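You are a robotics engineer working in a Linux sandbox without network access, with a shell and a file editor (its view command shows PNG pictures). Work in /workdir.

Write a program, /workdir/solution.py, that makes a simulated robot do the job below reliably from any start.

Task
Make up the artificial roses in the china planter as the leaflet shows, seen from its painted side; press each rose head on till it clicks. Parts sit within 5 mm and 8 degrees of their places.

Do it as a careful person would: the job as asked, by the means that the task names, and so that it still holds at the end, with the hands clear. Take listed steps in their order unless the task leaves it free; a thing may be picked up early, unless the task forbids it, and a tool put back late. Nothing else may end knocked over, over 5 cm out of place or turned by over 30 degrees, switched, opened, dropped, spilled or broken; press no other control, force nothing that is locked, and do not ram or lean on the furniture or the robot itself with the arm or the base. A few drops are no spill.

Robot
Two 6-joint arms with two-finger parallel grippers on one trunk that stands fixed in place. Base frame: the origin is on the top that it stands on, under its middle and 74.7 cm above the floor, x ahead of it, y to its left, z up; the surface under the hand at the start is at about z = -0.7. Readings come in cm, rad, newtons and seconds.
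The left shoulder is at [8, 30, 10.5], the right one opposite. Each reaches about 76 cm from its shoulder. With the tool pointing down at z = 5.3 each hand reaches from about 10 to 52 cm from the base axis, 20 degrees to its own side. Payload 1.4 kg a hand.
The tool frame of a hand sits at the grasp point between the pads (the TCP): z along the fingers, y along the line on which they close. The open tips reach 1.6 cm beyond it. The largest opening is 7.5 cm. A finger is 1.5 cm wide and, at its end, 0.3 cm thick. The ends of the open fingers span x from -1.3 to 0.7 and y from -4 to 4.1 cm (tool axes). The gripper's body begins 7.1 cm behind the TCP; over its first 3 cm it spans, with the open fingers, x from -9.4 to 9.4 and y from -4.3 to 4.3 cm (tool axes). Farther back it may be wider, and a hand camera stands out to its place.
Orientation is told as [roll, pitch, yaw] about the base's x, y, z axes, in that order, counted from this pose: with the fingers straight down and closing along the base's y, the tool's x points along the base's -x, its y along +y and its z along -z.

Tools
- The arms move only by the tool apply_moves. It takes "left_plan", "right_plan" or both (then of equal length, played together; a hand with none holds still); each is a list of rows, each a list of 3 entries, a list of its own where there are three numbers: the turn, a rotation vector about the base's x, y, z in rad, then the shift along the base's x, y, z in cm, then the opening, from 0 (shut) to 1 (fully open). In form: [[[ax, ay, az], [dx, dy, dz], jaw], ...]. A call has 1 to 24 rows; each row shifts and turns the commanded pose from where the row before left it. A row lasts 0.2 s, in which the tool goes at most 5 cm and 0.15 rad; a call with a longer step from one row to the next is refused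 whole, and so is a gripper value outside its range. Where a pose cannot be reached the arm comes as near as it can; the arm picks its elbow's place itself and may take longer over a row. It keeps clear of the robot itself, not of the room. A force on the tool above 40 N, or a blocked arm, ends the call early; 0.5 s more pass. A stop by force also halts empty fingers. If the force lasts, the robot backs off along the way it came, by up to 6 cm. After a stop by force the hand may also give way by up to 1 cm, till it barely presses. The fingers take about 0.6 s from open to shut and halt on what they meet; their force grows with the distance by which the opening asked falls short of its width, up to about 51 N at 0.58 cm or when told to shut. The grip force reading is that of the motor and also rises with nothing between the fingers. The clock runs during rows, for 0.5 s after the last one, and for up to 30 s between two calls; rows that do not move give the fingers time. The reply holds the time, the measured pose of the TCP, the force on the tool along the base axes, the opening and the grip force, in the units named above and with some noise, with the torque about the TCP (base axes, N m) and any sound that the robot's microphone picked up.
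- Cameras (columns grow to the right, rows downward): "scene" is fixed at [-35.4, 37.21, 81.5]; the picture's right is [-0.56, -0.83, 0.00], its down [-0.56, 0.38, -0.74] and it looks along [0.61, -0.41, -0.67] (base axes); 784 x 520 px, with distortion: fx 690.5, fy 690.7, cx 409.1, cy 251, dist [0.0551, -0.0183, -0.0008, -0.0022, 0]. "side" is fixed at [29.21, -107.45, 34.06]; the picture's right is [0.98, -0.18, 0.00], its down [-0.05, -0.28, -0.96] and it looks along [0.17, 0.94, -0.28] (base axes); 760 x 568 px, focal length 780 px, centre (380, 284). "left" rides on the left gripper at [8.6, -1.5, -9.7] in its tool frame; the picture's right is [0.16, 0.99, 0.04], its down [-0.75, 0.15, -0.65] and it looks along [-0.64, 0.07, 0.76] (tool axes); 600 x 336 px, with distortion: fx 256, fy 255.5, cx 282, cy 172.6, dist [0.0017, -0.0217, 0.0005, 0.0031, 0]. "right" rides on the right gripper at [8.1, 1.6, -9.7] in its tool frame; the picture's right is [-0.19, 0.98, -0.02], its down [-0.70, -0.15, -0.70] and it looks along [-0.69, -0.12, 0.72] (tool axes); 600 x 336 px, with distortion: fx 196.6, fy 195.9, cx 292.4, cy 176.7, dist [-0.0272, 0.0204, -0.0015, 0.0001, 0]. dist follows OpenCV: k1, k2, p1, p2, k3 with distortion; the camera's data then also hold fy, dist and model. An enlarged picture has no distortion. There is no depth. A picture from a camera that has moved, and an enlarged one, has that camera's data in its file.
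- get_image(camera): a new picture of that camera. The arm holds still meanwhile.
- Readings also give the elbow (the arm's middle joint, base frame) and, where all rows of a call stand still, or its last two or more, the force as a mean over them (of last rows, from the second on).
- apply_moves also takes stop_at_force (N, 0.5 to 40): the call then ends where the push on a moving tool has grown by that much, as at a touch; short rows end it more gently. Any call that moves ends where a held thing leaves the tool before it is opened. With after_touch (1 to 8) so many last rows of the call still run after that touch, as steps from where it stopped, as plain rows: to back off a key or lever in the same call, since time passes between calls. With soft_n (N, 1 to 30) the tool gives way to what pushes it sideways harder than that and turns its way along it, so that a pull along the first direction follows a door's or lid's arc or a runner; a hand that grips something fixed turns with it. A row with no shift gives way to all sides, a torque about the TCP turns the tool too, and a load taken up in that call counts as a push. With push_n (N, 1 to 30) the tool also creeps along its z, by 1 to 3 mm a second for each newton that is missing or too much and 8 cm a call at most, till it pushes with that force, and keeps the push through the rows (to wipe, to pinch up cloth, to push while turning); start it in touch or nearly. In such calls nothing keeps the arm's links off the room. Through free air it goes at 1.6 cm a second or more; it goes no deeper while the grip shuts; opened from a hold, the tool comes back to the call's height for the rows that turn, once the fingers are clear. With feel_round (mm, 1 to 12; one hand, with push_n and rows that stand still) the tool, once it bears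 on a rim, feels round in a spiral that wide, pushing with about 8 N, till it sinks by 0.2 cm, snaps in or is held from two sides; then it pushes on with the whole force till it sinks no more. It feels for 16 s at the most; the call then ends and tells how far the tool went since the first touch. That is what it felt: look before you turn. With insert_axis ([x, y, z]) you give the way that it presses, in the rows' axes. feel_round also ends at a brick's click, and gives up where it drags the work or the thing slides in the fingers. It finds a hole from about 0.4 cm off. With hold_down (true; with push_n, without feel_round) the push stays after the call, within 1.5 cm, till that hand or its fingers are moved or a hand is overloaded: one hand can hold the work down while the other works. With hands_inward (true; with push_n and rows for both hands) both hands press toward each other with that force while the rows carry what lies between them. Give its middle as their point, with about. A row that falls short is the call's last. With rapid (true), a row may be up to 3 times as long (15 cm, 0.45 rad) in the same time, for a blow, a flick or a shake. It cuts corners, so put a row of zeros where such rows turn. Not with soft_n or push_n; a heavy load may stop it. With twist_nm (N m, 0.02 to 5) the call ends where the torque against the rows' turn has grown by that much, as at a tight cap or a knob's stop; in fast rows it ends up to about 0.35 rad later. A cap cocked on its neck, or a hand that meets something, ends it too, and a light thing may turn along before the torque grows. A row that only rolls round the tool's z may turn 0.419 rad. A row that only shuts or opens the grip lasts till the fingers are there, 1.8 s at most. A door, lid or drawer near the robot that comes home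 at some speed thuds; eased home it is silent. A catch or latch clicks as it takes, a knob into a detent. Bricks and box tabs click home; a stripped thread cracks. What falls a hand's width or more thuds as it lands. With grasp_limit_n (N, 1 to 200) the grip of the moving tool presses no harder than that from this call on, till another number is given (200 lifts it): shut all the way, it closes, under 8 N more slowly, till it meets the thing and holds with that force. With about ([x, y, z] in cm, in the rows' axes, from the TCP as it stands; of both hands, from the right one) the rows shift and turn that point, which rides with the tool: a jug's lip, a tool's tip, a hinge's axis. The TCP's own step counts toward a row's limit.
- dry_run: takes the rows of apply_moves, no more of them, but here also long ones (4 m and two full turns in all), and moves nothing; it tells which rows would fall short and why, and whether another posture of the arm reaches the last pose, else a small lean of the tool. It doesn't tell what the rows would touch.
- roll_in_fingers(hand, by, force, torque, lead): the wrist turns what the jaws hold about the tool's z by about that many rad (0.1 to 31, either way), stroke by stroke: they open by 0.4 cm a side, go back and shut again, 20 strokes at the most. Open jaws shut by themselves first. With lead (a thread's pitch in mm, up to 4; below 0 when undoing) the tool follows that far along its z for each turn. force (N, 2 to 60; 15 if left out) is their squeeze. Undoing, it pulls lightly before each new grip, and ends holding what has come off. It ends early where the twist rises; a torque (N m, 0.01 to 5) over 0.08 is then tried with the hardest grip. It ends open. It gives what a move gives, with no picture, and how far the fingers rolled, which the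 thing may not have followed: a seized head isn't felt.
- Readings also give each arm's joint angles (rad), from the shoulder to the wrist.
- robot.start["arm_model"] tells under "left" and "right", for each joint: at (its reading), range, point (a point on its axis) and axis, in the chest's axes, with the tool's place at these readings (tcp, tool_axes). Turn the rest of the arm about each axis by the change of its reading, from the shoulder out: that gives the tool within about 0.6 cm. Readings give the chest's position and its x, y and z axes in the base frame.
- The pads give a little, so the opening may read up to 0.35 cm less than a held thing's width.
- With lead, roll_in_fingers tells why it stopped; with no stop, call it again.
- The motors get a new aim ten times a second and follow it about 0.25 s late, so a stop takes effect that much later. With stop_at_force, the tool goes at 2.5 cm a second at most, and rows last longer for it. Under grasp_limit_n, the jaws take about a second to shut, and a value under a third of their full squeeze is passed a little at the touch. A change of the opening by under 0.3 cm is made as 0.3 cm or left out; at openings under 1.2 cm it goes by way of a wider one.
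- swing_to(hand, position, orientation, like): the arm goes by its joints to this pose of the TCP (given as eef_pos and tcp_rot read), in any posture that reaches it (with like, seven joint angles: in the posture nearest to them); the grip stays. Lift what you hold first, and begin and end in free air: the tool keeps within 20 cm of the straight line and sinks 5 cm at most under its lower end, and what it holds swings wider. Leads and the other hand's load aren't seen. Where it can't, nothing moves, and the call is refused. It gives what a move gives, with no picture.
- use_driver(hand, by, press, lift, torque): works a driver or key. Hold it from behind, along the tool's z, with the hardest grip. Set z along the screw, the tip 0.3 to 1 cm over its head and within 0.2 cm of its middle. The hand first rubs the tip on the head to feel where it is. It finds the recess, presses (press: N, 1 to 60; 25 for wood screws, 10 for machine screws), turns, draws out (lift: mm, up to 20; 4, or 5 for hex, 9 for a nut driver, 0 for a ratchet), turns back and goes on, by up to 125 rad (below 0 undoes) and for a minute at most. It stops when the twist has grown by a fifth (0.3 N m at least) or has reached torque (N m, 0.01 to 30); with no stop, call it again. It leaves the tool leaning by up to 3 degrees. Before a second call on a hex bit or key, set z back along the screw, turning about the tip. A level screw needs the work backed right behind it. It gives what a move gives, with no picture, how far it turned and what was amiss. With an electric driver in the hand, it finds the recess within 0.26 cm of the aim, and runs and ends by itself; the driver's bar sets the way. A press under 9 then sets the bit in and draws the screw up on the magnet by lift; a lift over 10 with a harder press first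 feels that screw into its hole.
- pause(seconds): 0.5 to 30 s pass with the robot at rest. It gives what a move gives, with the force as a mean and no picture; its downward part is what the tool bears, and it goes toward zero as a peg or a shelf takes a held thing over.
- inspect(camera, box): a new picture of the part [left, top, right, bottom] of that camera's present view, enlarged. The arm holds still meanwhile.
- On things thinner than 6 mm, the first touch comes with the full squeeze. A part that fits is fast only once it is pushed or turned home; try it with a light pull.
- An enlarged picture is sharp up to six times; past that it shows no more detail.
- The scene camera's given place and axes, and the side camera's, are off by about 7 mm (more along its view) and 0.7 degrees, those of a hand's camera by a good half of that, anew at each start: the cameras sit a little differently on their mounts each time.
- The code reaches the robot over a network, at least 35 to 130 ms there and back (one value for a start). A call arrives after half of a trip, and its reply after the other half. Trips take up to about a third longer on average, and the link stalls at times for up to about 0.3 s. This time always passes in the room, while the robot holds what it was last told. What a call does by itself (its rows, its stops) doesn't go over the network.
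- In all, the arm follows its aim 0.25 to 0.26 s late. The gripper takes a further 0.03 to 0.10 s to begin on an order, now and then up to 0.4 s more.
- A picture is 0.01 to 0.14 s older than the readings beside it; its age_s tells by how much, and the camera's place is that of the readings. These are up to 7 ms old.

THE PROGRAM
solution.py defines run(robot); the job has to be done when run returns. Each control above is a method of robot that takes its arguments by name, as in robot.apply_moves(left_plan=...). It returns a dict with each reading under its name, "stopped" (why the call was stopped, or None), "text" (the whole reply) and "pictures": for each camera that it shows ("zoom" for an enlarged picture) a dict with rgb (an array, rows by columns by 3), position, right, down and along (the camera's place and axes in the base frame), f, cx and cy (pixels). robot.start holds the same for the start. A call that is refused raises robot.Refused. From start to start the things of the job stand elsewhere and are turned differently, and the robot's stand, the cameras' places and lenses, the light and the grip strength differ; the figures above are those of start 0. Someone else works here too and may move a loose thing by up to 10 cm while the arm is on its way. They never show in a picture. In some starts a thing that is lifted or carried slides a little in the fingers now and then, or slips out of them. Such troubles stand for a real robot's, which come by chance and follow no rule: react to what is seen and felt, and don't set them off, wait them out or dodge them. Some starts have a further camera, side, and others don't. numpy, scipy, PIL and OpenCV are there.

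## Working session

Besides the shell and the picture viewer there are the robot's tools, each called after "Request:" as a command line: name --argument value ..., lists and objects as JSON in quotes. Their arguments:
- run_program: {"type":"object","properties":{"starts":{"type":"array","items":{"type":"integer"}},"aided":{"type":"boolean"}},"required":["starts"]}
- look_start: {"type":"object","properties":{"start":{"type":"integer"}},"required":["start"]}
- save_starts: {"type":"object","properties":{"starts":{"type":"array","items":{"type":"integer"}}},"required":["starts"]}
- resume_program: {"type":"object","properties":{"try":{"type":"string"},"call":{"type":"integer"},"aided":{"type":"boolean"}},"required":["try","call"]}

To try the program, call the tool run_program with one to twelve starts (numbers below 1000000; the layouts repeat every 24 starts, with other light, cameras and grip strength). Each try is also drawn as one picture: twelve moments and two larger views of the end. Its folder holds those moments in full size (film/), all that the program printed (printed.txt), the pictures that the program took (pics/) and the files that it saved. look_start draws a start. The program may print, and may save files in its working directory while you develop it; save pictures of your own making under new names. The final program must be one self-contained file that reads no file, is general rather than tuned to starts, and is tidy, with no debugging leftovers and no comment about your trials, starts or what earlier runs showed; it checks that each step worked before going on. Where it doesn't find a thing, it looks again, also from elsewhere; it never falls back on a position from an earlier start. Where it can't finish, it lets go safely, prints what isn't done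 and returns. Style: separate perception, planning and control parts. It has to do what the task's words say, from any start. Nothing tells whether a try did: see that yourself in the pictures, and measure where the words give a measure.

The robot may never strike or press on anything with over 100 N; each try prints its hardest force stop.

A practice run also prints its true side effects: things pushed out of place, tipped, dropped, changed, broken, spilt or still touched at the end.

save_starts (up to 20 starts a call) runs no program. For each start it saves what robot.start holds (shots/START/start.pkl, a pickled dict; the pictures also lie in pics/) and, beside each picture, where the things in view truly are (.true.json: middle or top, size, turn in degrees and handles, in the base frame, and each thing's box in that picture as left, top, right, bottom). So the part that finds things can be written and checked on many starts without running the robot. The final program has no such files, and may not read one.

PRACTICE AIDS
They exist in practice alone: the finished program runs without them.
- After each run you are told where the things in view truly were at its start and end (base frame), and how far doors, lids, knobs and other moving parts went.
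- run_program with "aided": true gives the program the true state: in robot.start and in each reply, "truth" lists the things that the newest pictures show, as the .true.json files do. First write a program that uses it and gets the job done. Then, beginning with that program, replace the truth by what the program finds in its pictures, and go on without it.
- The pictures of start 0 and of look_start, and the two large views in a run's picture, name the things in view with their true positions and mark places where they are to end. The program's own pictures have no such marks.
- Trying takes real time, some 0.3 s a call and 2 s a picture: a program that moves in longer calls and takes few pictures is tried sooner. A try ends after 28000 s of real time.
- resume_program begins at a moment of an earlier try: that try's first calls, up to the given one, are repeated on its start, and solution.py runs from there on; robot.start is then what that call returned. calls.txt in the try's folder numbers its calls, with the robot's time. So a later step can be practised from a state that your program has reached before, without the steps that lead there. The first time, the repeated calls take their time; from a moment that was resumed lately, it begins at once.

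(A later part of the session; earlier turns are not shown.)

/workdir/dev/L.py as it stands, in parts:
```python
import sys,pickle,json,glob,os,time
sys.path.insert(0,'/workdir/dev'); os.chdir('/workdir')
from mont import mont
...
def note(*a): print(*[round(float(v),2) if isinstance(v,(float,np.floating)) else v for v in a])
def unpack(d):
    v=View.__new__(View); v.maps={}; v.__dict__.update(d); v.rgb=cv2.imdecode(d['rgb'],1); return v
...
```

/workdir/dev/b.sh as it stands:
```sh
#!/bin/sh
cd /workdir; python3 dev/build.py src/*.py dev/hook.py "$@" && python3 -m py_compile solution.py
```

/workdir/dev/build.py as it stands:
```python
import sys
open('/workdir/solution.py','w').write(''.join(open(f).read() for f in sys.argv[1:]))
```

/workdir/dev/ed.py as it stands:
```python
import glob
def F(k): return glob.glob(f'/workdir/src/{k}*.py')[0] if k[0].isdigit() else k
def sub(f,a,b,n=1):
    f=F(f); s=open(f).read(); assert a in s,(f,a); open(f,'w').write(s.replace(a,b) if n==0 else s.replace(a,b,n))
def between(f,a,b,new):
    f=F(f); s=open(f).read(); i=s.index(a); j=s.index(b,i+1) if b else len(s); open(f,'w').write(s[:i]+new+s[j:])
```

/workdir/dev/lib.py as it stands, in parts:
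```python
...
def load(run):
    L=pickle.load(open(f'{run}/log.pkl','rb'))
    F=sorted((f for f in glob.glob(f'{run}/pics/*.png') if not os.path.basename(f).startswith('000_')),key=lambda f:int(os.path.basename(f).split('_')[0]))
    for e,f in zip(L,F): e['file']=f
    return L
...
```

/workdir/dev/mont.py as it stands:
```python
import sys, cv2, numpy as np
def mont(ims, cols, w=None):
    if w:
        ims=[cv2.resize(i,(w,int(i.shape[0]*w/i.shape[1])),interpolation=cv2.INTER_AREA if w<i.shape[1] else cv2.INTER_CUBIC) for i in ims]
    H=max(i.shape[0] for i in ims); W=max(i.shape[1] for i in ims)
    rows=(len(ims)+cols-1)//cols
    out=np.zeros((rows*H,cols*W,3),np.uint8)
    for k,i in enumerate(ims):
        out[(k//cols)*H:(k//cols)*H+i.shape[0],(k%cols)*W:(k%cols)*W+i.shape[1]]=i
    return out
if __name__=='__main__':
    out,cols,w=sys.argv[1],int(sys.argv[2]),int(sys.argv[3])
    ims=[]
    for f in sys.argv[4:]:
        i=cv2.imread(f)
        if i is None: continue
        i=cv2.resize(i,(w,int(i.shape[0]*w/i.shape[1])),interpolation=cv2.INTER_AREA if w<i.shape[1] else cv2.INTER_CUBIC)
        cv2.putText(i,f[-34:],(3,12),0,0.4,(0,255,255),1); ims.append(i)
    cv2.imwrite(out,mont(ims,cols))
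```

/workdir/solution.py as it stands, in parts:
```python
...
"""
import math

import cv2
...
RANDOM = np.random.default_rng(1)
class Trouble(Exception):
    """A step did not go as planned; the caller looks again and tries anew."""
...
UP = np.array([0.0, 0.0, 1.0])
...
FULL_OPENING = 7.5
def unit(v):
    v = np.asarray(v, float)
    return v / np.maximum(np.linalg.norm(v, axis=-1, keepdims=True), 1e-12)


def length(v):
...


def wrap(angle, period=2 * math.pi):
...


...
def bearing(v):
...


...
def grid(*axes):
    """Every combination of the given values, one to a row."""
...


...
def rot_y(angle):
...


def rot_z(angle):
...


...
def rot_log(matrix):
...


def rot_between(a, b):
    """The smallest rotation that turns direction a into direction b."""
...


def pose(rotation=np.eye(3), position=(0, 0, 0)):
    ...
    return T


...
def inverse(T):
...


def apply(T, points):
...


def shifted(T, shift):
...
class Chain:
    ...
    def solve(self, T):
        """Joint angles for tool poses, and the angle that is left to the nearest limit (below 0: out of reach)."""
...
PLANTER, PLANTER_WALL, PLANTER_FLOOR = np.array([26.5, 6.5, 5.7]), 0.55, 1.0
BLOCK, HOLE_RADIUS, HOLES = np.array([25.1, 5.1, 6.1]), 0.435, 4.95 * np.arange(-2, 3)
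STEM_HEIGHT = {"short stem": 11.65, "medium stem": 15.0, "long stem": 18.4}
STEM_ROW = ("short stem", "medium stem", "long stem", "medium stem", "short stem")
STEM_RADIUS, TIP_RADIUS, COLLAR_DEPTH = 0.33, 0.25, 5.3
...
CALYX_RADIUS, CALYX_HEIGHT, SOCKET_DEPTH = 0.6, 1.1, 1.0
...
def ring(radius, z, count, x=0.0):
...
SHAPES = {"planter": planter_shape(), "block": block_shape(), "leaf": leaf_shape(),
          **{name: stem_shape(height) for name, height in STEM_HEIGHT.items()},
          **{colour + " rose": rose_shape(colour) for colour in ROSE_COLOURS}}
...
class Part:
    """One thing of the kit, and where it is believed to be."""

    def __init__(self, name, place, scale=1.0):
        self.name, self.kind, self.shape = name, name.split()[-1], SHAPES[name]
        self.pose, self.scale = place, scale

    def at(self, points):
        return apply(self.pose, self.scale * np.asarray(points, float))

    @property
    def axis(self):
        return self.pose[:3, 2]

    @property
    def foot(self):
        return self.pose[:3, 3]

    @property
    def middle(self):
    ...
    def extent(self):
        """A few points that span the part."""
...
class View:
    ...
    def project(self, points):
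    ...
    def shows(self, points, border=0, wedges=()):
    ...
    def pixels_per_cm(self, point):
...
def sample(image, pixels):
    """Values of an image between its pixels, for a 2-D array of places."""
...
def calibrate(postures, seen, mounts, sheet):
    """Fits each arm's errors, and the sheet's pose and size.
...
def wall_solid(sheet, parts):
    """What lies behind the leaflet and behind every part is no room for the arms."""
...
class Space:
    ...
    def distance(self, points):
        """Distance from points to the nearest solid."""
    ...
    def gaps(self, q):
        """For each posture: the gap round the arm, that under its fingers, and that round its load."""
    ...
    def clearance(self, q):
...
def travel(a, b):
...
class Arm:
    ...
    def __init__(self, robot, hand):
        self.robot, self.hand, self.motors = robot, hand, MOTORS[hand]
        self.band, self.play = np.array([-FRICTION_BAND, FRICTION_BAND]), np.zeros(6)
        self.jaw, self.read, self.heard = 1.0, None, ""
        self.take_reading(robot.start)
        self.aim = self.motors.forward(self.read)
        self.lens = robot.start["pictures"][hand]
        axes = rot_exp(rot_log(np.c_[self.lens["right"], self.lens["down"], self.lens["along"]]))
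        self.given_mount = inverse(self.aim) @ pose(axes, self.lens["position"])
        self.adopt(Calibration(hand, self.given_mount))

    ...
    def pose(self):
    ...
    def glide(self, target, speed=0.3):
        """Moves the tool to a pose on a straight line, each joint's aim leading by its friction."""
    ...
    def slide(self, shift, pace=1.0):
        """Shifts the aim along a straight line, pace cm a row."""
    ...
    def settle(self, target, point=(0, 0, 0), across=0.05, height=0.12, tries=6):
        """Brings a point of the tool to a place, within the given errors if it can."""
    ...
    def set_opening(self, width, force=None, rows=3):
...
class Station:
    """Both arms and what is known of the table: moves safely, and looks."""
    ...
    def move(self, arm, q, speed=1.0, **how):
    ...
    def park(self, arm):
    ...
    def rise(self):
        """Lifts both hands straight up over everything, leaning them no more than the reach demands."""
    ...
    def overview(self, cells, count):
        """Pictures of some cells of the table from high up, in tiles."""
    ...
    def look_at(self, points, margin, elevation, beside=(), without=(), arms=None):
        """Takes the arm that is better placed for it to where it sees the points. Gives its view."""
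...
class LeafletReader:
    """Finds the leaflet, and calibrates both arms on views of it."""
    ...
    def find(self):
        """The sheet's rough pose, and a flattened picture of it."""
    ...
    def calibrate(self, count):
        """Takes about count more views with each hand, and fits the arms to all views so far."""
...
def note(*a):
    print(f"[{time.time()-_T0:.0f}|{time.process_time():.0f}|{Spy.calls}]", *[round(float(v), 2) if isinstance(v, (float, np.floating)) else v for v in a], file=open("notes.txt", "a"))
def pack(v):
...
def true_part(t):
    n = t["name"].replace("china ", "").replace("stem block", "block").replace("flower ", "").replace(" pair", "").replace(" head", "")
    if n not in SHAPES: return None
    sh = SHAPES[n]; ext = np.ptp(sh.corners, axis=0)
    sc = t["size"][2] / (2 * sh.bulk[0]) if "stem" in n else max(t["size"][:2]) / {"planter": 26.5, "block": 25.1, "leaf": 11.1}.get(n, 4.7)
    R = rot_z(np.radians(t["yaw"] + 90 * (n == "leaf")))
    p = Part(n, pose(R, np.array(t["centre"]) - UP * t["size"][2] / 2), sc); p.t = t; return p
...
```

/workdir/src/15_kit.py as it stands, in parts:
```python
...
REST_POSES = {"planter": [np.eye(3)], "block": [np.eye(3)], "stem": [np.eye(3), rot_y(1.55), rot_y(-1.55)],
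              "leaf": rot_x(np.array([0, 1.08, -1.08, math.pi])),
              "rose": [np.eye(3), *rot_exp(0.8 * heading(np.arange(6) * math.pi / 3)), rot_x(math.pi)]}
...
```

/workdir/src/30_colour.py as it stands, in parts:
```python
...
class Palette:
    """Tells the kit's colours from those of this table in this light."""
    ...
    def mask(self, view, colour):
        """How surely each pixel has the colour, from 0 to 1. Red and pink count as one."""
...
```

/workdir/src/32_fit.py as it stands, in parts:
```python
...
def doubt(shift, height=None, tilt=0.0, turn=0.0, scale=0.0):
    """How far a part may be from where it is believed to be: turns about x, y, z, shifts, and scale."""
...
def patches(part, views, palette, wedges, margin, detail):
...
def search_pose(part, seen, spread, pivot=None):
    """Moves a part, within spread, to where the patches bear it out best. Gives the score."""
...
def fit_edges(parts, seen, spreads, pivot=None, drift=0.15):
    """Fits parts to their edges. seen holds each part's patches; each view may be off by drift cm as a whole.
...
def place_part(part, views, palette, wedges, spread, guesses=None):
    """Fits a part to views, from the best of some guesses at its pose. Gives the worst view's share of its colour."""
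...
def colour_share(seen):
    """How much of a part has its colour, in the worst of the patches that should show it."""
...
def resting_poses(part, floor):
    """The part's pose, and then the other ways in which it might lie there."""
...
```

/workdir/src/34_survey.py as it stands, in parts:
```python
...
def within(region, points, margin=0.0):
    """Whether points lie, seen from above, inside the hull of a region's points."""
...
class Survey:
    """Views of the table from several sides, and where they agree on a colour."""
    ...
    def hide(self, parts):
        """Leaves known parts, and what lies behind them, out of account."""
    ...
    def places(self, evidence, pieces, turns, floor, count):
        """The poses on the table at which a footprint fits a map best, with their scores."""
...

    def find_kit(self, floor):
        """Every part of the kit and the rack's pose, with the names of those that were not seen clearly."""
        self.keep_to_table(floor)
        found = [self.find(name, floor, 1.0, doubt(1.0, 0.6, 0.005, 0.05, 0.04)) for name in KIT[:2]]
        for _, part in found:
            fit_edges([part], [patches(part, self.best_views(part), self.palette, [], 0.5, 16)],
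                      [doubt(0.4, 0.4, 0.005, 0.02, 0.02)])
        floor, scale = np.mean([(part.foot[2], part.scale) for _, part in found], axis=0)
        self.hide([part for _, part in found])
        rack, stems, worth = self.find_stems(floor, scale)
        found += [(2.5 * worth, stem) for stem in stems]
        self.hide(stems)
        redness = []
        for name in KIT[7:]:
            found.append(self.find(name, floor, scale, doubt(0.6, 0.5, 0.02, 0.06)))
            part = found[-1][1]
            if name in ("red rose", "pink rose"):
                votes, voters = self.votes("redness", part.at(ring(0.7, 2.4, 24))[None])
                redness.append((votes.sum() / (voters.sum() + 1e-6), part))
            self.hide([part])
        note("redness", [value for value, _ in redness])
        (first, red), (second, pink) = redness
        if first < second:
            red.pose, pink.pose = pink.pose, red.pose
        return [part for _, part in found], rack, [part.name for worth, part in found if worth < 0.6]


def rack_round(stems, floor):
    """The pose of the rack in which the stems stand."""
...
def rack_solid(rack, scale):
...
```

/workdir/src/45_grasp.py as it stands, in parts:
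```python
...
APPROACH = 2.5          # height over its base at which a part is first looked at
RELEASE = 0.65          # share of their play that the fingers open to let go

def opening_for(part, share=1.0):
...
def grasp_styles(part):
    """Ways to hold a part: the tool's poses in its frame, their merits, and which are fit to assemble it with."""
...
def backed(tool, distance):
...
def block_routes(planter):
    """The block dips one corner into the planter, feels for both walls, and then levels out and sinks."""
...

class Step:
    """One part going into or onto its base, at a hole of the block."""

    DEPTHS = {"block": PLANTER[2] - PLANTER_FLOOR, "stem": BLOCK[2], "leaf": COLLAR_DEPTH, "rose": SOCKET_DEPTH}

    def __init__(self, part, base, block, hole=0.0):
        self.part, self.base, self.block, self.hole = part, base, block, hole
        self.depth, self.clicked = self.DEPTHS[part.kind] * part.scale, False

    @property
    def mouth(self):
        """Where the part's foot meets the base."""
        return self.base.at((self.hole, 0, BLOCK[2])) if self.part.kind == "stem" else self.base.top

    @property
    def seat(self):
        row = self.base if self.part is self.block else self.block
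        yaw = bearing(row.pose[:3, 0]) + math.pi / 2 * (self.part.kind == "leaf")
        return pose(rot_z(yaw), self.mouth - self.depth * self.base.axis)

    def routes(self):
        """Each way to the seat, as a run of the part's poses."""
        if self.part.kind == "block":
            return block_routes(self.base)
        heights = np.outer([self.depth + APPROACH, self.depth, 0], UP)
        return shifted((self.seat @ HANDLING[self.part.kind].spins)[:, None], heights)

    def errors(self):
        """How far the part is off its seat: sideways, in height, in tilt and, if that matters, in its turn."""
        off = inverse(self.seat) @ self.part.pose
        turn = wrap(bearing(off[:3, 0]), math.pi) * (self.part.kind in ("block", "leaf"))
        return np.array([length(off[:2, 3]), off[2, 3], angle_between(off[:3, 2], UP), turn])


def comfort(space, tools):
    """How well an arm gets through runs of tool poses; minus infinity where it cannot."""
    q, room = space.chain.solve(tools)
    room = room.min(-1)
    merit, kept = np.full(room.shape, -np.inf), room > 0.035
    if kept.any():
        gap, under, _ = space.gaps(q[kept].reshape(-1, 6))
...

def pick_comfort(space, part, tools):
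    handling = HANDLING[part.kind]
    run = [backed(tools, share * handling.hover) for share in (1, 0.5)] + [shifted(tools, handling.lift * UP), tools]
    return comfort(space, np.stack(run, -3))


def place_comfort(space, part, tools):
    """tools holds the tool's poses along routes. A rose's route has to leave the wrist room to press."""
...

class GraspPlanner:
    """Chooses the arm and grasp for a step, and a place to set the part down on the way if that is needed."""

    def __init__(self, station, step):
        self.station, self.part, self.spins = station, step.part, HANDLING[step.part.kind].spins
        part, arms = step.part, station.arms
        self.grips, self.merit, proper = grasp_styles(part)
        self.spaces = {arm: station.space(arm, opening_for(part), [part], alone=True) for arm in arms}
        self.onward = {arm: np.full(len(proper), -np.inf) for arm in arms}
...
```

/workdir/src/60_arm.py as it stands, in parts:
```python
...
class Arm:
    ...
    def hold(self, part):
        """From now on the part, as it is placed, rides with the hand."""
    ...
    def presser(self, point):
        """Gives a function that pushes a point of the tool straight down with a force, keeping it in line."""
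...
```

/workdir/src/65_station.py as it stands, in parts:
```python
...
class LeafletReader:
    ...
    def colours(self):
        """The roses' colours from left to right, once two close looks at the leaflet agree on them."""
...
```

```bash
cd /workdir && cat > /tmp/e2.py <<'EOF'
import sys; sys.path.insert(0,'dev')
from ed import *
between('45','class Step:','def pick_comfort','''class Step:
    """One part going into or onto its base, at a place along the planter."""

    DEPTHS = {"block": PLANTER[2] - PLANTER_FLOOR, "stem": BLOCK[2], "leaf": COLLAR_DEPTH, "rose": SOCKET_DEPTH}

    def __init__(self, part, base, planter, along=0.0):
        self.part, self.base, self.planter, self.along = part, base, planter, along
        self.clicked = self.done = False

    @property
    def depth(self):
        return self.DEPTHS[self.part.kind] * self.part.scale

    @property
    def mouth(self):
        """Where the part's foot meets the base."""
        if self.part.kind != "stem":
            return self.base.top
        holes = self.base.at(grid(HOLES, [0], [BLOCK[2]]))
        return holes[length(holes - self.planter.at((self.along, 0, 0))).argmin()]

    @property
    def upright(self):
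        return rot_z(bearing(self.planter.pose[:3, 0]) + math.pi / 2 * (self.part.kind == "leaf"))

    @property
    def seat(self):
        return pose(rot_between(UP, self.base.axis) @ self.upright, self.mouth - self.depth * self.base.axis)

    @property
    def sunk(self):
        """How far the part's foot is below the mouth."""
        return (self.mouth - self.part.foot) @ self.base.axis

    @property
    def offset(self):
        """How far the part's foot is beside the line along which it goes in."""
        return length(self.mouth - self.sunk * self.base.axis - self.part.foot)

    @property
    def twist(self):
        if self.part.kind not in ("block", "leaf"):
            return 0.0
        return wrap(bearing(self.upright.T @ self.part.pose[:3, 0]), math.pi)

    @property
    def engaged(self):
        return self.offset < 0.9 and -0.2 < self.sunk < self.depth + 1 and self.part.axis[2] > 0.9

    @property
    def seated(self):
        return (self.engaged and self.sunk > self.depth - 0.45 and abs(self.twist) < 0.085
                and (self.clicked or self.part.kind != "rose"))

    def lined_up(self, depth):
        """The pose nearest to the part's own in which it is in line with its base, its foot at that depth."""
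        R = rot_z(-self.twist) @ self.part.pose[:3, :3]
        return pose(rot_between(R[:, 2], self.base.axis) @ R, self.mouth - depth * self.base.axis)

    def routes(self):
        """Each way to the seat, as a run of the part's poses."""
        if self.part.kind == "block":
            return block_routes(self.base)
        heights = np.outer([self.depth + APPROACH, self.depth, 0], self.base.axis)
        return shifted((self.seat @ HANDLING[self.part.kind].spins)[:, None], heights)

    def preview(self):
        """A stand-in for the part where it will be in the end."""
        height = PLANTER_FLOOR
        if self.base.kind == "stem":
            height += STEM_HEIGHT[self.base.name] - self.DEPTHS[self.part.kind]
        return Part(self.part.name, pose(self.upright, self.planter.at((self.along, 0, height))), self.part.scale)


def plan_steps(parts, colours):
    """The leaflet's steps. The planter's x axis runs from left to right as seen from its painted side."""
    planter, block, *loose = parts

    def take(name):
        return loose.pop([part.name for part in loose].index(name))

    stems = [take(name) for name in STEM_ROW]
    return ([Step(block, planter, planter)]
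            + [Step(stems[k], block, planter, HOLES[k]) for k in (2, 1, 3, 0, 4)]
            + [Step(take("leaf"), stems[k], planter, HOLES[k]) for k in (1, 3, 2)]
            + [Step(take(colours[k] + " rose"), stems[k], planter, HOLES[k]) for k in (0, 4, 1, 3, 2)])


def comfort(space, tools):
    """How well an arm gets through runs of tool poses: below CRAMPED barely, minus infinity not at all."""
    q, room = space.chain.solve(tools)
    room = room.min(-1)
    merit, kept = np.full(room.shape, -np.inf), room > 0.0
    if kept.any():
        gap, under, _ = space.gaps(q[kept].reshape(-1, 6))
        gap, room = np.minimum(gap, 5 * (under + 0.35)).reshape(kept.sum(), -1).min(1), room[kept]
        strain = 0.05 / (room + 0.002) + 0.6 / np.maximum(gap + 0.2, 0.1) + 0.15 * (q[kept][:, -1, 4:] ** 2).sum(1)
        strain += 3 * np.maximum(np.abs(q[kept][..., 4]).max(1) - 0.9, 0)
        merit[kept] = np.where(gap > -0.15, CRAMPED * ((gap < 0.1) | (room < 0.035)) - strain, -np.inf)
    return merit


''')
sub('45','RELEASE = 0.65 ','CRAMPED = -15.0         # merit of a grasp that is only a last resort\nRELEASE = 0.65 ')
between('45','class GraspPlanner',None,'''class Grasp:
    """An arm, the tool's pose in the part's frame, and the spot that the part is only to be moved to, if any."""

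    def __init__(self, merit=-np.inf, arm=None, tool=None, spot=None):
        self.merit, self.arm, self.tool, self.spot = merit, arm, tool, spot


class GraspPlanner:
    """Chooses the arm and grasp for a step, and a place to set the part down on the way if that is needed.

    coming are parts that will stand in the planter by the time that the step is taken.
    """

    def __init__(self, station, step, coming=()):
        self.station, self.step, self.part, self.coming = station, step, step.part, coming
        self.spins, without = HANDLING[step.part.kind].spins, [step.part] + [step.base] * step.engaged
        self.grips, self.merit, self.proper = grasp_styles(step.part)
        self.now, self.then = ({arm: station.space(arm, opening_for(step.part), without, True, extra)
                                for arm in station.arms} for extra in ((), coming))

    @functools.cached_property
    def onward(self):
        """For each arm, the merit of each style of grasp for putting the part in its place."""
        step, merits, routes = self.step, {}, self.step.routes()
        if self.coming:
            routes = step.preview().pose @ inverse(step.seat) @ routes
        for arm in self.station.arms:
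            space = self.station.space(arm, opening_for(self.part, RELEASE), [self.part, step.base], True,
                                       [part for part in self.coming if length((part.foot - routes[0, -1, :3, 3])[:2]) > 1])
            merits[arm] = np.where(self.proper, self.merit, -np.inf)
            merits[arm][self.proper] += place_comfort(space, self.part, routes @ self.grips[self.proper, None, None]).max(1)
        return merits

    def reach(self, arm, places, count):
        """For each place of the part, the best of the count best styles there: total merit and tool pose."""
        styles = np.argsort(-self.onward[arm])[:count]
        grasps = (self.spins @ self.grips[styles, None]).reshape(-1, 4, 4)
        totals = pick_comfort(self.then[arm], self.part, places[:, None] @ grasps)
        totals += np.repeat(self.onward[arm][styles], len(self.spins))
        return totals.max(1), grasps[totals.argmax(1)]

    def shut_in(self):
        """Whether no hand will get at the part by then."""
        tools = self.part.pose @ self.spins @ self.grips[:, None]
        return max(pick_comfort(space, self.part, tools).max() for space in self.then.values()) < -1.8

    def direct(self):
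        """The best grasp for taking the part straight to its seat."""
        plans = [(*self.reach(arm, self.part.pose[None], 99), arm) for arm in self.station.arms]
        merit, tool, arm = max(plans, key=lambda plan: plan[0][0])
        return Grasp(merit[0], arm, tool[0])

    def free_spots(self, count=260):
        """Poses in which the part could rest on the table, and a merit for those known to be bare."""
        station, part = self.station, self.part
        points = np.vstack([RANDOM.uniform([12, -45, 0], [55, 45, 0], (count, 3)), *station.bare_spots * 8])
        spots = pose(rot_z(RANDOM.uniform(-math.pi, math.pi, len(points))), points * [1, 1, 0] + station.floor * UP)
        if part.kind == "stem":
            spots = spots @ pose(rot_y(math.pi / 2), (-part.shape.bulk[0], 0, 1.0))
        balls = part.balls()
        gap = (self.then[station.arms[0]].distance(apply(spots, balls[:, :3])) - balls[:, 3]).min(1)
        free = (gap > 2.0) & within(station.table, points, 8.0)
        return spots[free], 0.5 * (np.arange(len(points)) >= count)[free] - 0.5

    def detour(self):
        """The best grasp for moving the part to a spot from which it can be taken to its seat."""
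        spots, worth = self.free_spots()
        worth += np.max([self.reach(arm, spots, max(24 // len(self.spins), 2))[0] for arm in self.now], axis=0)
        order, best = np.argsort(-worth)[:60], Grasp()
        for arm, space in self.now.items():
            grasps = self.spins @ self.grips[:, None]
            picks = pick_comfort(space, self.part, self.part.pose @ grasps) + 0.5 * self.merit[:, None]
            for style in np.argsort(-picks.max(1))[:5]:
                downs = pick_comfort(space, self.part, spots[order, None] @ grasps[style]).max(1)
                totals = worth[order] + picks[style].max() + 0.5 * downs - 0.4
                if totals.max() > best.merit:
                    best = Grasp(totals.max(), arm, grasps[style, picks[style].argmax()], spots[order[totals.argmax()]])
        return best

    def choose(self):
        best = self.direct()
        if best.merit < -2.3 and self.part.kind != "stem" and not self.step.engaged:
            best = max(best, self.detour(), key=lambda grasp: grasp.merit)
        return best
''')
sub('00','import math\n','import functools\nimport math\n')
sub('45','[step.part] + [step.base] * step.engaged','[step.part, step.base] if step.engaged else [step.part]')
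EOF
python3 /tmp/e2.py
cat > src/70_inspect.py <<'EOF'


class Inspector:
    """Finds the parts with the hands' cameras, and keeps their poses up to date."""

    SURE = 0.5          # share of a part that has to show its colour for a fit to count
    DOUBTS = {"planter": doubt(0.8, 0.6, 0.01, 0.06, 0.02), "block": doubt(0.8, 0.6, 0.02, 0.06, 0.02),
              "stem": doubt(0.5, 0.6, 0.04, 0.05), "leaf": doubt(0.7, 0.6, 0.06, 0.1), "rose": doubt(0.7, 0.6, 0.06, 0.1)}
    HELD_DOUBTS = {"block": doubt(0.4, 0.4, 0.04, 0.02), "stem": doubt(0.25, 0.35, 0.06),
                   "leaf": doubt(0.3, 0.3, 0.1, 0.08), "rose": doubt(0.35, 0.35, 0.1)}
    BASE_DOUBTS = {"planter": doubt(0.4, 0.3, 0.004, 0.015), "block": doubt(0.3, 0.3, 0.004, 0.012),
                   "stem": doubt(0.45, 0.3, 0.02)}
    JOINT_ELEVATIONS = {"block": (0.25, 0.8), "stem": (0.4, 0.85), "leaf": (0.0, 0.5), "rose": (-0.05, 0.35)}

    def __init__(self, station, leaflet):
        self.station = station
        views = station.overview(station.table, 14)
        self.palette = Palette({hand: np.median(whites, axis=0) for hand, whites in leaflet.whites.items()}, views)
        for more in (8, 8, 0):
            survey = Survey(views, self.palette, station.table)
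            parts, rack, unsure = survey.find_kit(leaflet.floor)
            if not (unsure and more):
                break
            views += station.overview(station.table, more)
        station.parts, station.floor = parts, parts[0].foot[2]
        station.table = station.table[within(survey.region, station.table, -3.0)]
        station.fixtures.update(rack=rack_solid(rack, parts[0].scale), wall=wall_solid(leaflet.sheet, parts))

    def take_stock(self):
        """Looks closely at every part; the planter and the block give the kit's size and the table's height."""
        station = self.station
        planter, block, *small = station.parts
        self.locate(planter), self.locate(block)
        station.floor, scale = np.mean([(part.foot[2], part.scale) for part in (planter, block)], axis=0)
        for part in station.parts:
            part.scale = scale
        if self.painted_side(planter) > 0:
            planter.pose = planter.pose @ pose(rot_z(math.pi))
        missing = [part for part in small if not self.examine(part)]
        stems = [part for part in small if part.kind == "stem" and part not in missing]
        if len(stems) == len(STEM_ROW):
            station.fixtures["rack"] = rack_solid(rack_round(stems, station.floor), scale)
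        for part in missing:
            self.locate(part)

    def painted_side(self, planter):
        """The sign of the planter's y on its painted side."""
        station, eyes = self.station, []
        near = -np.sign(planter.pose[:3, 1] @ planter.foot)
        for side in (near, -near) * 3:
            face = planter.at(grid(np.linspace(-5, 5, 60), [side * (PLANTER[1] / 2 + 0.05)], np.linspace(1.6, 4.0, 12)))
            view = station.look_at(face[::53], 1.5, (0.15, 0.95), [planter.at(ALONG * 99), *eyes[-1:]])
            if view:
                shown, middle = view.shows(face, 2, station.wedges()), face.mean(0)
                detail = view.pixels_per_cm(middle) * side * unit(view.eye - middle) @ planter.pose[:3, 1]
                if shown.mean() > 0.4 and detail > 6:
                    paint = sample(np.float32(self.palette.mask(view, "paint")), view.project(face[shown])[None]).mean()
                    note("paint", side, near, paint, detail)
                    if not 0.01 < paint < 0.04:
                        return side if paint > 0.02 else -side
                eyes.append(view.eye)
        raise Trouble("the planter's painted side could not be told")

    def fit(self, part, views, spread, guesses=None):
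        """Fits a part to views. If they do not bear it out, it is left as it was."""
        before = part.pose, part.scale
        if place_part(part, views, self.palette, self.station.wedges([part]), spread, guesses) > self.SURE:
            return True
        part.pose, part.scale = before
        return False

    def examine(self, part):
        """Looks at a part from two sides; tells whether it is about where it was believed to be."""
        station, views = self.station, []
        lying = part.middle[2] < station.floor + 3.6
        for elevation in ((0.6, 1.25), (0.15, 0.7)) if lying else ((0.1, 0.8), (0.1, 0.6)):
            sight = [view.eye for view in views], [part]
            view = (station.look_at(part.extent(), 3.0, elevation, *sight)
                    or station.look_at(part.extent(), 3.0, (0.0, 1.5), *sight))
            views += [view] if view else []
        return self.fit(part, views, self.DOUBTS[part.kind], resting_poses(part, station.floor) if lying else None)

    def search(self, part, radius):
        """Looks over the table within a radius of a lost part, and puts it where it most likely is."""
        station = self.station
        cells = station.table[length((station.table - part.middle)[:, :2]) < radius]
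        if len(cells) < 8:
            return
        survey = Survey(station.overview(cells, min(5 + len(cells) // 25, 14)), self.palette, cells)
        survey.hide([other for other in station.parts if other is not part])
        spread = self.DOUBTS[part.kind]
        found = [survey.find(part.name, station.floor, part.scale, spread, rest) for rest in REST_POSES[part.kind][:3]]
        part.pose = max(found, key=lambda item: item[0])[1].pose

    def locate(self, part):
        """Makes sure of a part's pose, and searches for it if it has gone."""
        for radius in (0, 18, 200, 200):
            if radius:
                self.search(part, radius)
            if self.examine(part):
                return
        raise Trouble(f"the {part.name} was not found")

    def track(self, planter, mounted):
        """Makes sure of the planter's pose; the parts mounted in it go with it."""
        before = planter.pose
        self.locate(planter)
        for part in mounted:
            part.pose = planter.pose @ inverse(before) @ part.pose

    def confirm(self, arm, part):
        """Checks that a part still lies before the hand, and corrects its place across the fingers."""
        station, before, middle = self.station, part.pose, part.middle
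        view = station.view(arm, part.extent(), 2.5)
        if view.shows(np.vstack([part.extent(), middle]), 0, station.wedges([part])).mean() < 0.3:
            return
        spread = doubt(0.6, 0.2, 0.01, 0.05)
        if not self.fit(part, [view], spread) or length(part.middle - middle) > 1.0:
            raise Trouble(f"the {part.name} is not where it was")
        closing = arm.pose[:3, 1]
        note("  confirm", (part.middle - middle) @ arm.pose[:3, :3])
        part.pose = shifted(before, closing * (closing @ (part.middle - middle)))

    def watch(self, arm, step):
        """Finds a held part and its base in the same pictures, with the other hand brought up to look on."""
        station, part, base = self.station, step.part, step.base
        points, before = self.joint_points(step), (part.pose, base.pose)
        views = [station.view(arm, points, 1.5)]
        eyes = [view.eye for view in views if view.shows(points).mean() > 0.4]
        for widen in (1, 1, 2, 3):
            view = station.look_at(points, 1.5, self.JOINT_ELEVATIONS[part.kind], eyes, [part, base])
            view = view or station.look_at(points, 1.5, (-0.1, 1.1), eyes, [part, base])
            if view:
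                views.append(view), eyes.append(view.eye)
            if len(eyes) > 1:
                part.pose, base.pose = before
                eyes = self.fit_joint(arm, step, views, widen)
                if self.crossing(eyes, step.mouth) > 0.35:
                    return arm.hold(part)
        part.pose, base.pose = before
        raise Trouble(f"the {part.name} could not be seen over the {base.name}")

    def measure(self, arm, step):
        """Looks again at a held part and its base. Tells whether both were seen."""
        station, points, before = self.station, self.joint_points(step), (step.part.pose, step.base.pose)
        views = [station.view(each, points, 1.0) for each in station.arms]
        eyes = self.fit_joint(arm, step, views, 0)
        if self.crossing(eyes, step.mouth) < 0.35 and step.sunk < 0:
            view = station.look_at(points, 1.0, self.JOINT_ELEVATIONS[step.part.kind], eyes, [step.part, step.base])
            if view:
                step.part.pose, step.base.pose = before
                eyes = self.fit_joint(arm, step, views + [view], 0)
        if not eyes:
            step.part.pose, step.base.pose = before
        arm.hold(step.part)
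        return bool(eyes)

    @staticmethod
    def joint_points(step):
        if step.part.kind == "block":
            return np.vstack([step.part.extent(), step.base.extent()])
        low = 0.1 if step.part.kind == "stem" else -1.5 - max(step.sunk, 0)
        return np.vstack([step.mouth + ring(0.7, z, 4)[1:] for z in np.linspace(low, max(1 - step.sunk, low + 2), 3)])

    @staticmethod
    def crossing(eyes, point):
        """The sine of the widest angle, seen from above, at which two eyes' lines of sight cross at a point."""
        bearings = np.array([bearing(eye - point) for eye in eyes])
        return np.abs(np.sin(bearings[:, None] - bearings)).max(initial=0.0)

    def fit_joint(self, arm, step, views, widen):
        """Fits a held part and its base, after a search if widen > 0. Gives the eyes of the views that show both."""
        part, base, wedges = step.part, step.base, self.station.wedges
        spreads = [self.HELD_DOUBTS[part.kind], self.BASE_DOUBTS[base.kind]]
        if widen:
            for thing, spread, pivot in zip((part, base), spreads, (arm.pose[:3, 3], step.mouth)):
                seen = patches(thing, views, self.palette, wedges([thing]), widen, 8 if part.kind == "block" else 14)
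                search_pose(thing, [patch for patch in seen if patch], widen * spread, pivot)
        spreads = [np.minimum(spread, doubt(0.2, 0.2, 0.05, 0.05) * (1 if widen else 0.6)) for spread in spreads]
        seen = [patches(thing, views, self.palette, wedges([thing]), 0.3, 16 if part.kind == "block" else 35)
                for thing in (part, base)]
        support, cov = fit_edges([part, base], seen, spreads, step.mouth)
        note("  joint", widen, support.ravel(), [round(float(colour_share(s)), 2) for s in seen], "rel", part.foot - step.mouth, "tilt", part.axis[:2], base.axis[:2], "twist", step.twist,
             "sd", np.sqrt(np.diag(cov)[3:6] + np.diag(cov)[10:13] - 2 * np.diag(cov[3:6, 10:13])), "slip", apply(inverse(arm.pose), part.foot) - arm.grip[:3, 3], "cross", self.crossing([v.eye for v in views], step.mouth))
        return [view.eye for view, share in zip(views, support.min(0)) if share > 0.3]

    def check(self, step):
        """Finds a part that was let go at its seat, first from where the hands are."""
        part = step.part
        views = [self.station.view(arm, part.extent(), 1.5) for arm in self.station.arms]
        if not (self.fit(part, views, self.DOUBTS[part.kind] * [1, 1, 1, 0.5, 0.5, 0.5, 0.01]) and step.seated):
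            self.locate(part)
        note("check", part.name, "offset", step.offset, "high", step.depth - step.sunk, "twist", step.twist, step.seated)
EOF
cat > src/75_skills.py <<'EOF'


class Fitter:
    """The hand work: takes parts, sets them down, and puts them into their places."""

    GAP = 0.45          # height over its base at which a part is lined up

    def __init__(self, station, inspector):
        self.station, self.inspector = station, inspector

    def take(self, part, grasp):
        """Closes a hand on a part."""
        if grasp.arm is None:
            raise Trouble(f"no hand can get at the {part.name}")
        station, arm, handling = self.station, grasp.arm, HANDLING[part.kind]
        note("take", part.name, grasp.merit, arm.hand, "tilt", np.arccos(-grasp.tool[2, 2]), grasp.tool[:3, 3], part.foot, None if grasp.spot is None else grasp.spot[:3, 3])
        station.park(station.other(arm))
        station.move(arm, arm.chain.solve(backed(part.pose @ grasp.tool, handling.hover))[0])
        arm.set_opening(opening_for(part))
        self.inspector.confirm(arm, part)
        tool = part.pose @ grasp.tool
        for share, error in ((0.7, 0.2), (0.3, 0.2)):
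            arm.glide(backed(tool, share * handling.hover))
            arm.settle(backed(tool, share * handling.hover)[:3, 3], across=error, height=2 * error, tries=2)
        arm.settle(tool[:3, 3], across=0.1)
        miss = arm.pose[:3, 3] - tool[:3, 3]
        if length(miss) > 0.5:
            raise Trouble(f"the hand did not get to the {part.name}")
        arm.set_opening(0.0, handling.force, 5)
        note("  grip", miss, arm.width, arm.force)
        if not arm.grips(part):
            raise Trouble(f"the fingers missed the {part.name}")
        closing = arm.pose[:3, 1]
        part.pose = shifted(part.pose, closing * (closing @ (arm.pose - tool)[:3, 3]))
        arm.hold(part)

    def lift(self, arm, height):
        """Raises a held part in a straight line."""
        start, count = arm.pose, math.ceil(height / 2.5)
        for k in range(count):
            arm.glide(shifted(start, UP * height * (k + 1) / count))

    def let_go(self, arm, part):
        """Opens the fingers and draws them back."""
        arm.held = None
        arm.set_opening(max(opening_for(part, RELEASE), arm.jaw * FULL_OPENING), rows=4)
        start = arm.pose
        for share in (0.4, 0.8):
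            target = backed(start, share * HANDLING[part.kind].hover)
            if arm.chain.solve(target)[1] > -0.03:
                arm.glide(target)

    def carry(self, arm, routes, base=None):
        """Takes the held part to the start of the easiest of some routes. Gives that route's number."""
        station, part, tools = self.station, arm.held, routes @ inverse(arm.grip)
        space = station.space(arm, opening_for(part, RELEASE), [base], alone=True)
        q = arm.chain.solve(tools)[0]
        merit = place_comfort(space, part, tools) - travel(q[:, 0], arm.joints) / 300
        best = int(merit.argmax())
        note("  carry", merit[best], q[best, -1])
        if not np.isfinite(merit[best]):
            raise Trouble(f"the {part.name} cannot be placed as it is held")
        station.park(station.other(arm))
        station.move(arm, q[best, 0])
        arm.reserved = [q[best, -1], arm.chain.solve(backed(tools[best, -1], HANDLING[part.kind].hover))[0]]
        return best

    def set_down(self, arm, spots):
        """Stands the held part on the table, in one of some poses."""
        part = arm.held
        spots = (spots[:, None] @ HANDLING[part.kind].spins).reshape(-1, 1, 4, 4)
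        spot = spots[self.carry(arm, shifted(spots, np.outer([4.0, 0.0], UP))), 0]
        arm.glide(shifted(spot, 1.5 * UP) @ inverse(arm.grip))
        for height in (0.9, 0.45, 0.1, -0.15):
            arm.settle(spot[:3, 3] + height * UP, arm.grip[:3, 3], 0.3, 0.1, 2)
            if part.foot[2] > spot[2, 3] + height + 0.25:
                break
        self.let_go(arm, part)

    def lower_block(self, arm, step):
        choice = self.carry(arm, step.routes(), step.base)
        self.inspector.watch(arm, step)
        block, route = step.part, step.routes()[choice]
        corners = block.scale * block.shape.corners
        corner = apply(arm.grip, corners[apply(route[1], corners)[:, 2].argmin()])
        dip, walls, *rest = route[1:] @ inverse(arm.grip)
        arm.glide(shifted(dip, 1.8 * UP))
        for height in (1.4, 0.0):
            arm.settle(apply(dip, corner) + height * UP, corner, 0.15, 0.2, 4)
        note("  dip", apply(arm.pose, corner) - apply(dip, corner), arm.force)
        if (apply(arm.pose, corner) - apply(dip, corner))[2] > 0.45:
            raise Trouble("the block's corner met the planter's rim")
        arm.settle(apply(walls, corner), corner, 0.2, 0.2, 1)
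        for tool in rest:
            arm.glide(tool)
            note("  block", (arm.pose - tool)[:3, 3], arm.force)
        for _ in range(5):
            if arm.force[2] > 6 or step.sunk > step.depth - 0.5:
                break
            arm.slide(-0.6 * UP, 0.3)
            note("  down", step.depth - step.sunk, arm.force)

    def line_up(self, arm, step):
        """Holds the part just over its base, in line with it."""
        self.carry(arm, step.routes(), step.base)
        self.inspector.watch(arm, step)
        for attempt in range(4):
            goal = step.lined_up(-self.GAP)
            if not attempt or length(rot_log(goal[:3, :3] @ step.part.pose[:3, :3].T)) > 0.05:
                arm.glide(shifted(goal, 0.6 * UP) @ inverse(arm.grip))
            arm.settle(goal[:3, 3], arm.grip[:3, 3])
            if not self.inspector.measure(arm, step):
                raise Trouble(f"the {step.part.name} was lost from sight")
            if step.offset < 0.12 and step.sunk < -0.1:
                return

    def sink(self, arm, step):
        """Lowers the part along its base's axis, in steps that each have to be reached."""
        part = step.part
        goal = 0.6 * step.depth if part.kind == "rose" else step.depth - 0.1
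        for depth in [depth for depth in (-0.15, 0.2, *np.arange(0.6, goal - 0.3, 0.9), goal) if depth > step.sunk]:
            inside = min(max(depth, 0) / 2, part.shape.bulk[0])
            errors = (0.05, 0.12, 4) if depth < 0.7 else (0.12, 0.2, 3)
            arm.settle(step.mouth - (depth - inside) * step.base.axis, apply(arm.grip, UP * inside), *errors)
            note("  sink", depth, step.sunk, step.offset, arm.force)
            if step.sunk < depth - 0.3:
                break
        if step.sunk < (0.35 if part.kind == "rose" else 2.0):
            raise Trouble(f"the {part.name} did not go onto the {step.base.name}")

    def press(self, arm, step):
        """Presses a rose on, a little harder each time, till it clicks."""
        push, link = arm.presser(arm.grip[:3, 3]), self.station.link
        for force in np.arange(4.0, HARDEST_PRESS + 1, 3.5):
            if "snap" in link.sounds or "click" in link.sounds or step.sunk > step.depth + 0.8:
                break
            push(force, grasp_limit_n=float(np.clip(1.5 * force, HANDLING["rose"].force, 45)))
            note("  press", force, step.sunk, step.offset, arm.force, link.sounds)
        step.clicked = "snap" in link.sounds or "click" in link.sounds
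        for share in (0.4, 0.0):
            push(share * force)
        if not step.clicked:
            raise Trouble(f"the {step.part.name} did not click")

    def place(self, arm, step):
        """Puts the held part into its place, and lets go of it."""
        self.station.link.sounds = ""
        if step.part.kind == "block":
            self.lower_block(arm, step)
        else:
            if step.engaged:
                arm.glide(step.lined_up(step.sunk - 0.1) @ inverse(arm.grip))
            else:
                self.line_up(arm, step)
            self.sink(arm, step)
            if step.part.kind != "rose" and self.inspector.measure(arm, step) and step.offset > 0.6:
                raise Trouble(f"the {step.part.name} went past the {step.base.name}")
            if step.part.kind == "rose":
                self.press(arm, step)
        self.let_go(arm, step.part)


class Job:
    """Takes the leaflet's steps in their order, checks each, and puts right what went wrong."""

    ATTEMPTS = 9

    def __init__(self, robot):
        self.station, self.steps = Station(robot), []
        self.inspector = self.fitter = None

    @property
    def holder(self):
        return next((arm for arm in self.station.arms if arm.held), None)

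    def prepare(self):
        station = self.station
        station.rise()
        leaflet = LeafletReader(station)
        leaflet.calibrate(7)
        self.inspector = Inspector(station, leaflet)
        self.fitter = Fitter(station, self.inspector)
        leaflet.calibrate(4)
        self.inspector.take_stock()
        self.steps = plan_steps(station.parts, leaflet.colours())

    def assemble(self):
        for step in self.steps:
            if not step.done:
                self.take_step(step)

    def take_step(self, step):
        """Tries a step till its part is seen to sit in its place."""
        trouble, failures = None, 0
        for _ in range(self.ATTEMPTS):
            try:
                if trouble:
                    self.recover(step, failures)
                trouble = None
                if self.holder or not step.seated:
                    arm = self.holder or self.fetch(step)
                    if arm:
                        self.fitter.place(arm, step)
                        self.inspector.check(step)
                if step.seated:
                    step.done = True
                    return
            except Trouble as raised:
                note("TROUBLE", raised)
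                trouble, failures = raised, failures + 1
            finally:
                for arm in self.station.arms:
                    arm.reserved = []
        raise trouble or Trouble(f"the {step.part.name} would not stay in its place")

    def fetch(self, step):
        """Takes the step's part and gives the arm that holds it, or None if a part had to be moved first."""
        station, part = self.station, step.part
        later = self.steps[self.steps.index(step):]
        for k, other in enumerate(later):
            if k and other.part.kind in ("leaf", "rose") and part.kind != "block":
                planner = GraspPlanner(station, other, [each.preview() for each in later[:k]])
                grasp = planner.detour() if planner.shut_in() else Grasp()
                if grasp.merit > CRAMPED:
                    return self.relay(other.part, grasp)
        grasp = GraspPlanner(station, step).choose()
        for twin in [other.part for other in later[1:] if other.part.name == part.name and not step.engaged]:
            part.pose, twin.pose = twin.pose, part.pose
            other = GraspPlanner(station, step).direct()
            if other.merit > grasp.merit:
                grasp = other
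            else:
                part.pose, twin.pose = twin.pose, part.pose
        if grasp.spot is not None:
            return self.relay(part, grasp)
        self.busy_with = part
        self.fitter.take(part, grasp)
        if part.kind == "block":
            station.bare_spots += list(part.at(grid(HOLES[1:4], [0], [0])))
        if part.kind == "block" or not step.engaged:
            self.fitter.lift(grasp.arm, HANDLING[part.kind].lift)
        return grasp.arm

    def relay(self, part, grasp):
        """Moves a part to a better spot on the table."""
        self.busy_with = part
        self.fitter.take(part, grasp)
        self.fitter.lift(grasp.arm, HANDLING[part.kind].lift)
        self.fitter.set_down(grasp.arm, grasp.spot[None])
        self.inspector.locate(part)

    def recover(self, step, failures):
        """Gets the hands clear after trouble, and looks where things are."""
        station, arm, part = self.station, self.holder, self.busy_with
        if arm and (step.clicked or not arm.grips(part)):
            self.fitter.let_go(arm, part)
        elif arm:
            clear = step.sunk + APPROACH if step.offset < 3 else station.floor + 5 - part.foot[2]
            self.fitter.lift(arm, clear)
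            if failures % 4 == 0 and part.kind != "stem" or part is not step.part:
                self.put_away(arm)
        else:
            for arm in station.arms:
                if station.space(arm).clearance(arm.joints)[0] < 0.5:
                    self.fitter.let_go(arm, part)
        if failures % 2 == 0:
            self.inspector.track(step.planter, [each.part for each in self.steps if each.done])
        if not self.holder:
            self.inspector.locate(part)

    def put_away(self, arm):
        step = next(step for step in self.steps if step.part is arm.held)
        spots, worth = GraspPlanner(self.station, step).free_spots(60)
        self.fitter.set_down(arm, spots[np.argsort(-worth)[:30]])

    def finish(self):
        """Puts down what is held, takes the hands clear, and tells what is left undone."""
        for arm in sorted(self.station.arms, key=lambda arm: not arm.held) * 2:
            try:
                if arm.held:
                    self.put_away(arm)
                self.station.park(arm)
            except Trouble as trouble:
                print(f"While clearing away: {trouble}")
        for step in self.steps:
            if not step.done:
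                print(f"Not done: the {step.part.name} is not in its place")


def run(robot):
    job = Job(robot)
    try:
        job.prepare()
        job.assemble()
    except Trouble as trouble:
        print(f"The roses are not made up: {trouble}")
    job.finish()
EOF
python3 - <<'EOF'
import sys; sys.path.insert(0,'/workdir/dev')
from ed import *
sub('60','''    @property
    def joints(self):''','''    def grips(self, part):
        """Whether the fingers stand about as far apart as the part is thick."""
        width = HANDLING[part.kind].width * part.scale
        return 0.45 * width - 0.18 < self.width < width + 0.7

    @property
    def joints(self):''')
sub('75','self.inspector = self.fitter = None','self.inspector = self.fitter = self.busy_with = None')
sub('75','''        trouble, failures = None, 0
''','''        trouble, failures, self.busy_with = None, 0, step.part
''')
EOF
cat > dev/hook.py <<'EOF'


import pickle, time, io, traceback
np.set_printoptions(precision=2, suppress=True, linewidth=220)
_T0 = time.time(); TRUTH = []; _PICS = {}
def note(*a):
    print(f"[{time.time()-_T0:.0f}|{time.process_time():.0f}|{Spy.calls}]", *[round(float(v), 2) if isinstance(v, (float, np.floating)) else v for v in a], file=open("notes.txt", "a"))
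class Spy:
    calls = 0
    def __init__(s, r): s.r = r; s.start = r.start; s.Refused = r.Refused; s.eat("start", {}, r.start)
    def eat(s, name, k, reply):
        with open("calls.pkl", "ab") as f: pickle.dump((Spy.calls, name, k, {a: b for a, b in reply.items() if a not in ("pictures", "text")}), f)
        reply.pop("truth", None)
        for p in (reply.get("pictures") or {}).values():
            if name == "inspect": p["rgb"] = np.ascontiguousarray(p["rgb"]); _PICS[id(p["rgb"])] = Spy.calls, p["rgb"]
        if reply.get("stopped") or reply.get("heard"): note("  !!", name, reply.get("stopped"), reply.get("heard"))
    def __getattr__(s, name):
        def call(**k):
            Spy.calls += 1; reply = getattr(s.r, name)(**k); s.eat(name, k, reply); return reply
        return call
class _P(pickle.Pickler):
    def persistent_id(s, o):
        if isinstance(o, Spy): return ("robot", 0)
        if isinstance(o, type) and globals().get(o.__name__) is o: return ("class", o.__name__)
        if isinstance(o, Shape): return ("shape", next(n for n, x in SHAPES.items() if x is o))
        if isinstance(o, np.ndarray) and o.ndim == 3 and o.dtype == np.uint8: return ("pic", (_PICS[id(o)][0] if id(o) in _PICS else -1, o.shape))
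def _load(data, folder, robot=None):
    class U(pickle.Unpickler):
        def persistent_load(s, p):
            if p[0] == "pic":
                im = cv2.imread(f"{folder}/pics/{p[1][0]:03d}_zoom.png") if p[1][0] >= 0 else None
                return np.zeros(p[1][1], np.uint8) if im is None else np.ascontiguousarray(im[..., ::-1])
            return robot if p[0] == "robot" else globals()[p[1]] if p[0] == "class" else SHAPES[p[1]]
    import zlib
    return U(io.BytesIO(zlib.decompress(data))).load()
def _records(path):
    with open(path, "rb") as f:
        while True:
            try: yield pickle.load(f)
            except (EOFError, pickle.UnpicklingError): return
def _snap(cls, name):
    plain = getattr(cls, name)
    def wrapped(*a, **k):
        import zlib
        b = io.BytesIO(); _P(b).dump(a)
        with open("snaps.pkl", "ab") as f: pickle.dump((Spy.calls, name, zlib.compress(b.getvalue(), 1)), f)
        return plain(*a, **k)
    setattr(cls, name, wrapped)
def true_part(t):
    n = t["name"].replace("china ", "").replace("stem block", "block").replace("flower ", "").replace(" pair", "").replace(" head", "")
    if n not in SHAPES: return None
    sh = SHAPES[n]; ext = np.ptp(sh.corners, axis=0)
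    sc = t["size"][2] / (2 * sh.bulk[0]) if "stem" in n else max(t["size"][:2]) / {"planter": 26.5, "block": 25.1, "leaf": 11.1}.get(n, 4.7)
    R = rot_z(np.radians(t["yaw"] + 90 * (n == "leaf")))
    p = Part(n, pose(R, np.array(t["centre"]) - UP * t["size"][2] / 2), sc); p.t = t; return p
RESUME = None
_run = run
def run(robot):
    for c, n in ((Inspector, "fit"), (Inspector, "fit_joint"), (Job, "take_step"), (Job, "fetch"), (Survey, "find_kit"), (Survey, "find"), (Fitter, "carry"), (Job, "finish")): _snap(c, n)
    robot = Spy(robot)
    try:
        if RESUME:
            folder = "/workdir/runs/" + RESUME[0]
            job = _load([r for r in _records(folder + "/snaps.pkl") if r[0] == RESUME[1] and r[1] in ("take_step", "finish")][0][2], folder, robot)[0]
            job.steps = job.steps[:RESUME[2]]
            try: job.assemble()
            except Trouble as t: print("gave up", t)
            job.finish()
        else: _run(robot)
    except Exception:
        note(traceback.format_exc()); print(traceback.format_exc()[-700:])
    note("END")
EOF
sed -i 's/^def unpack(d):/def snaps(run,name=None):\n    f=glob.glob(f"runs\/{run}")[0]; return [(c,n,lambda d=d:_load(d,f)) for c,n,d in _records(f+"\/snaps.pkl") if name in (None,n)]\ndef unpack(d):/' dev/L.py
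dev/b.sh && python3 -m pyflakes solution.py 2>&1 | head; wc -l solution.py
```

```text
python3.13: No module named pyflakes
2640 solution.py
```

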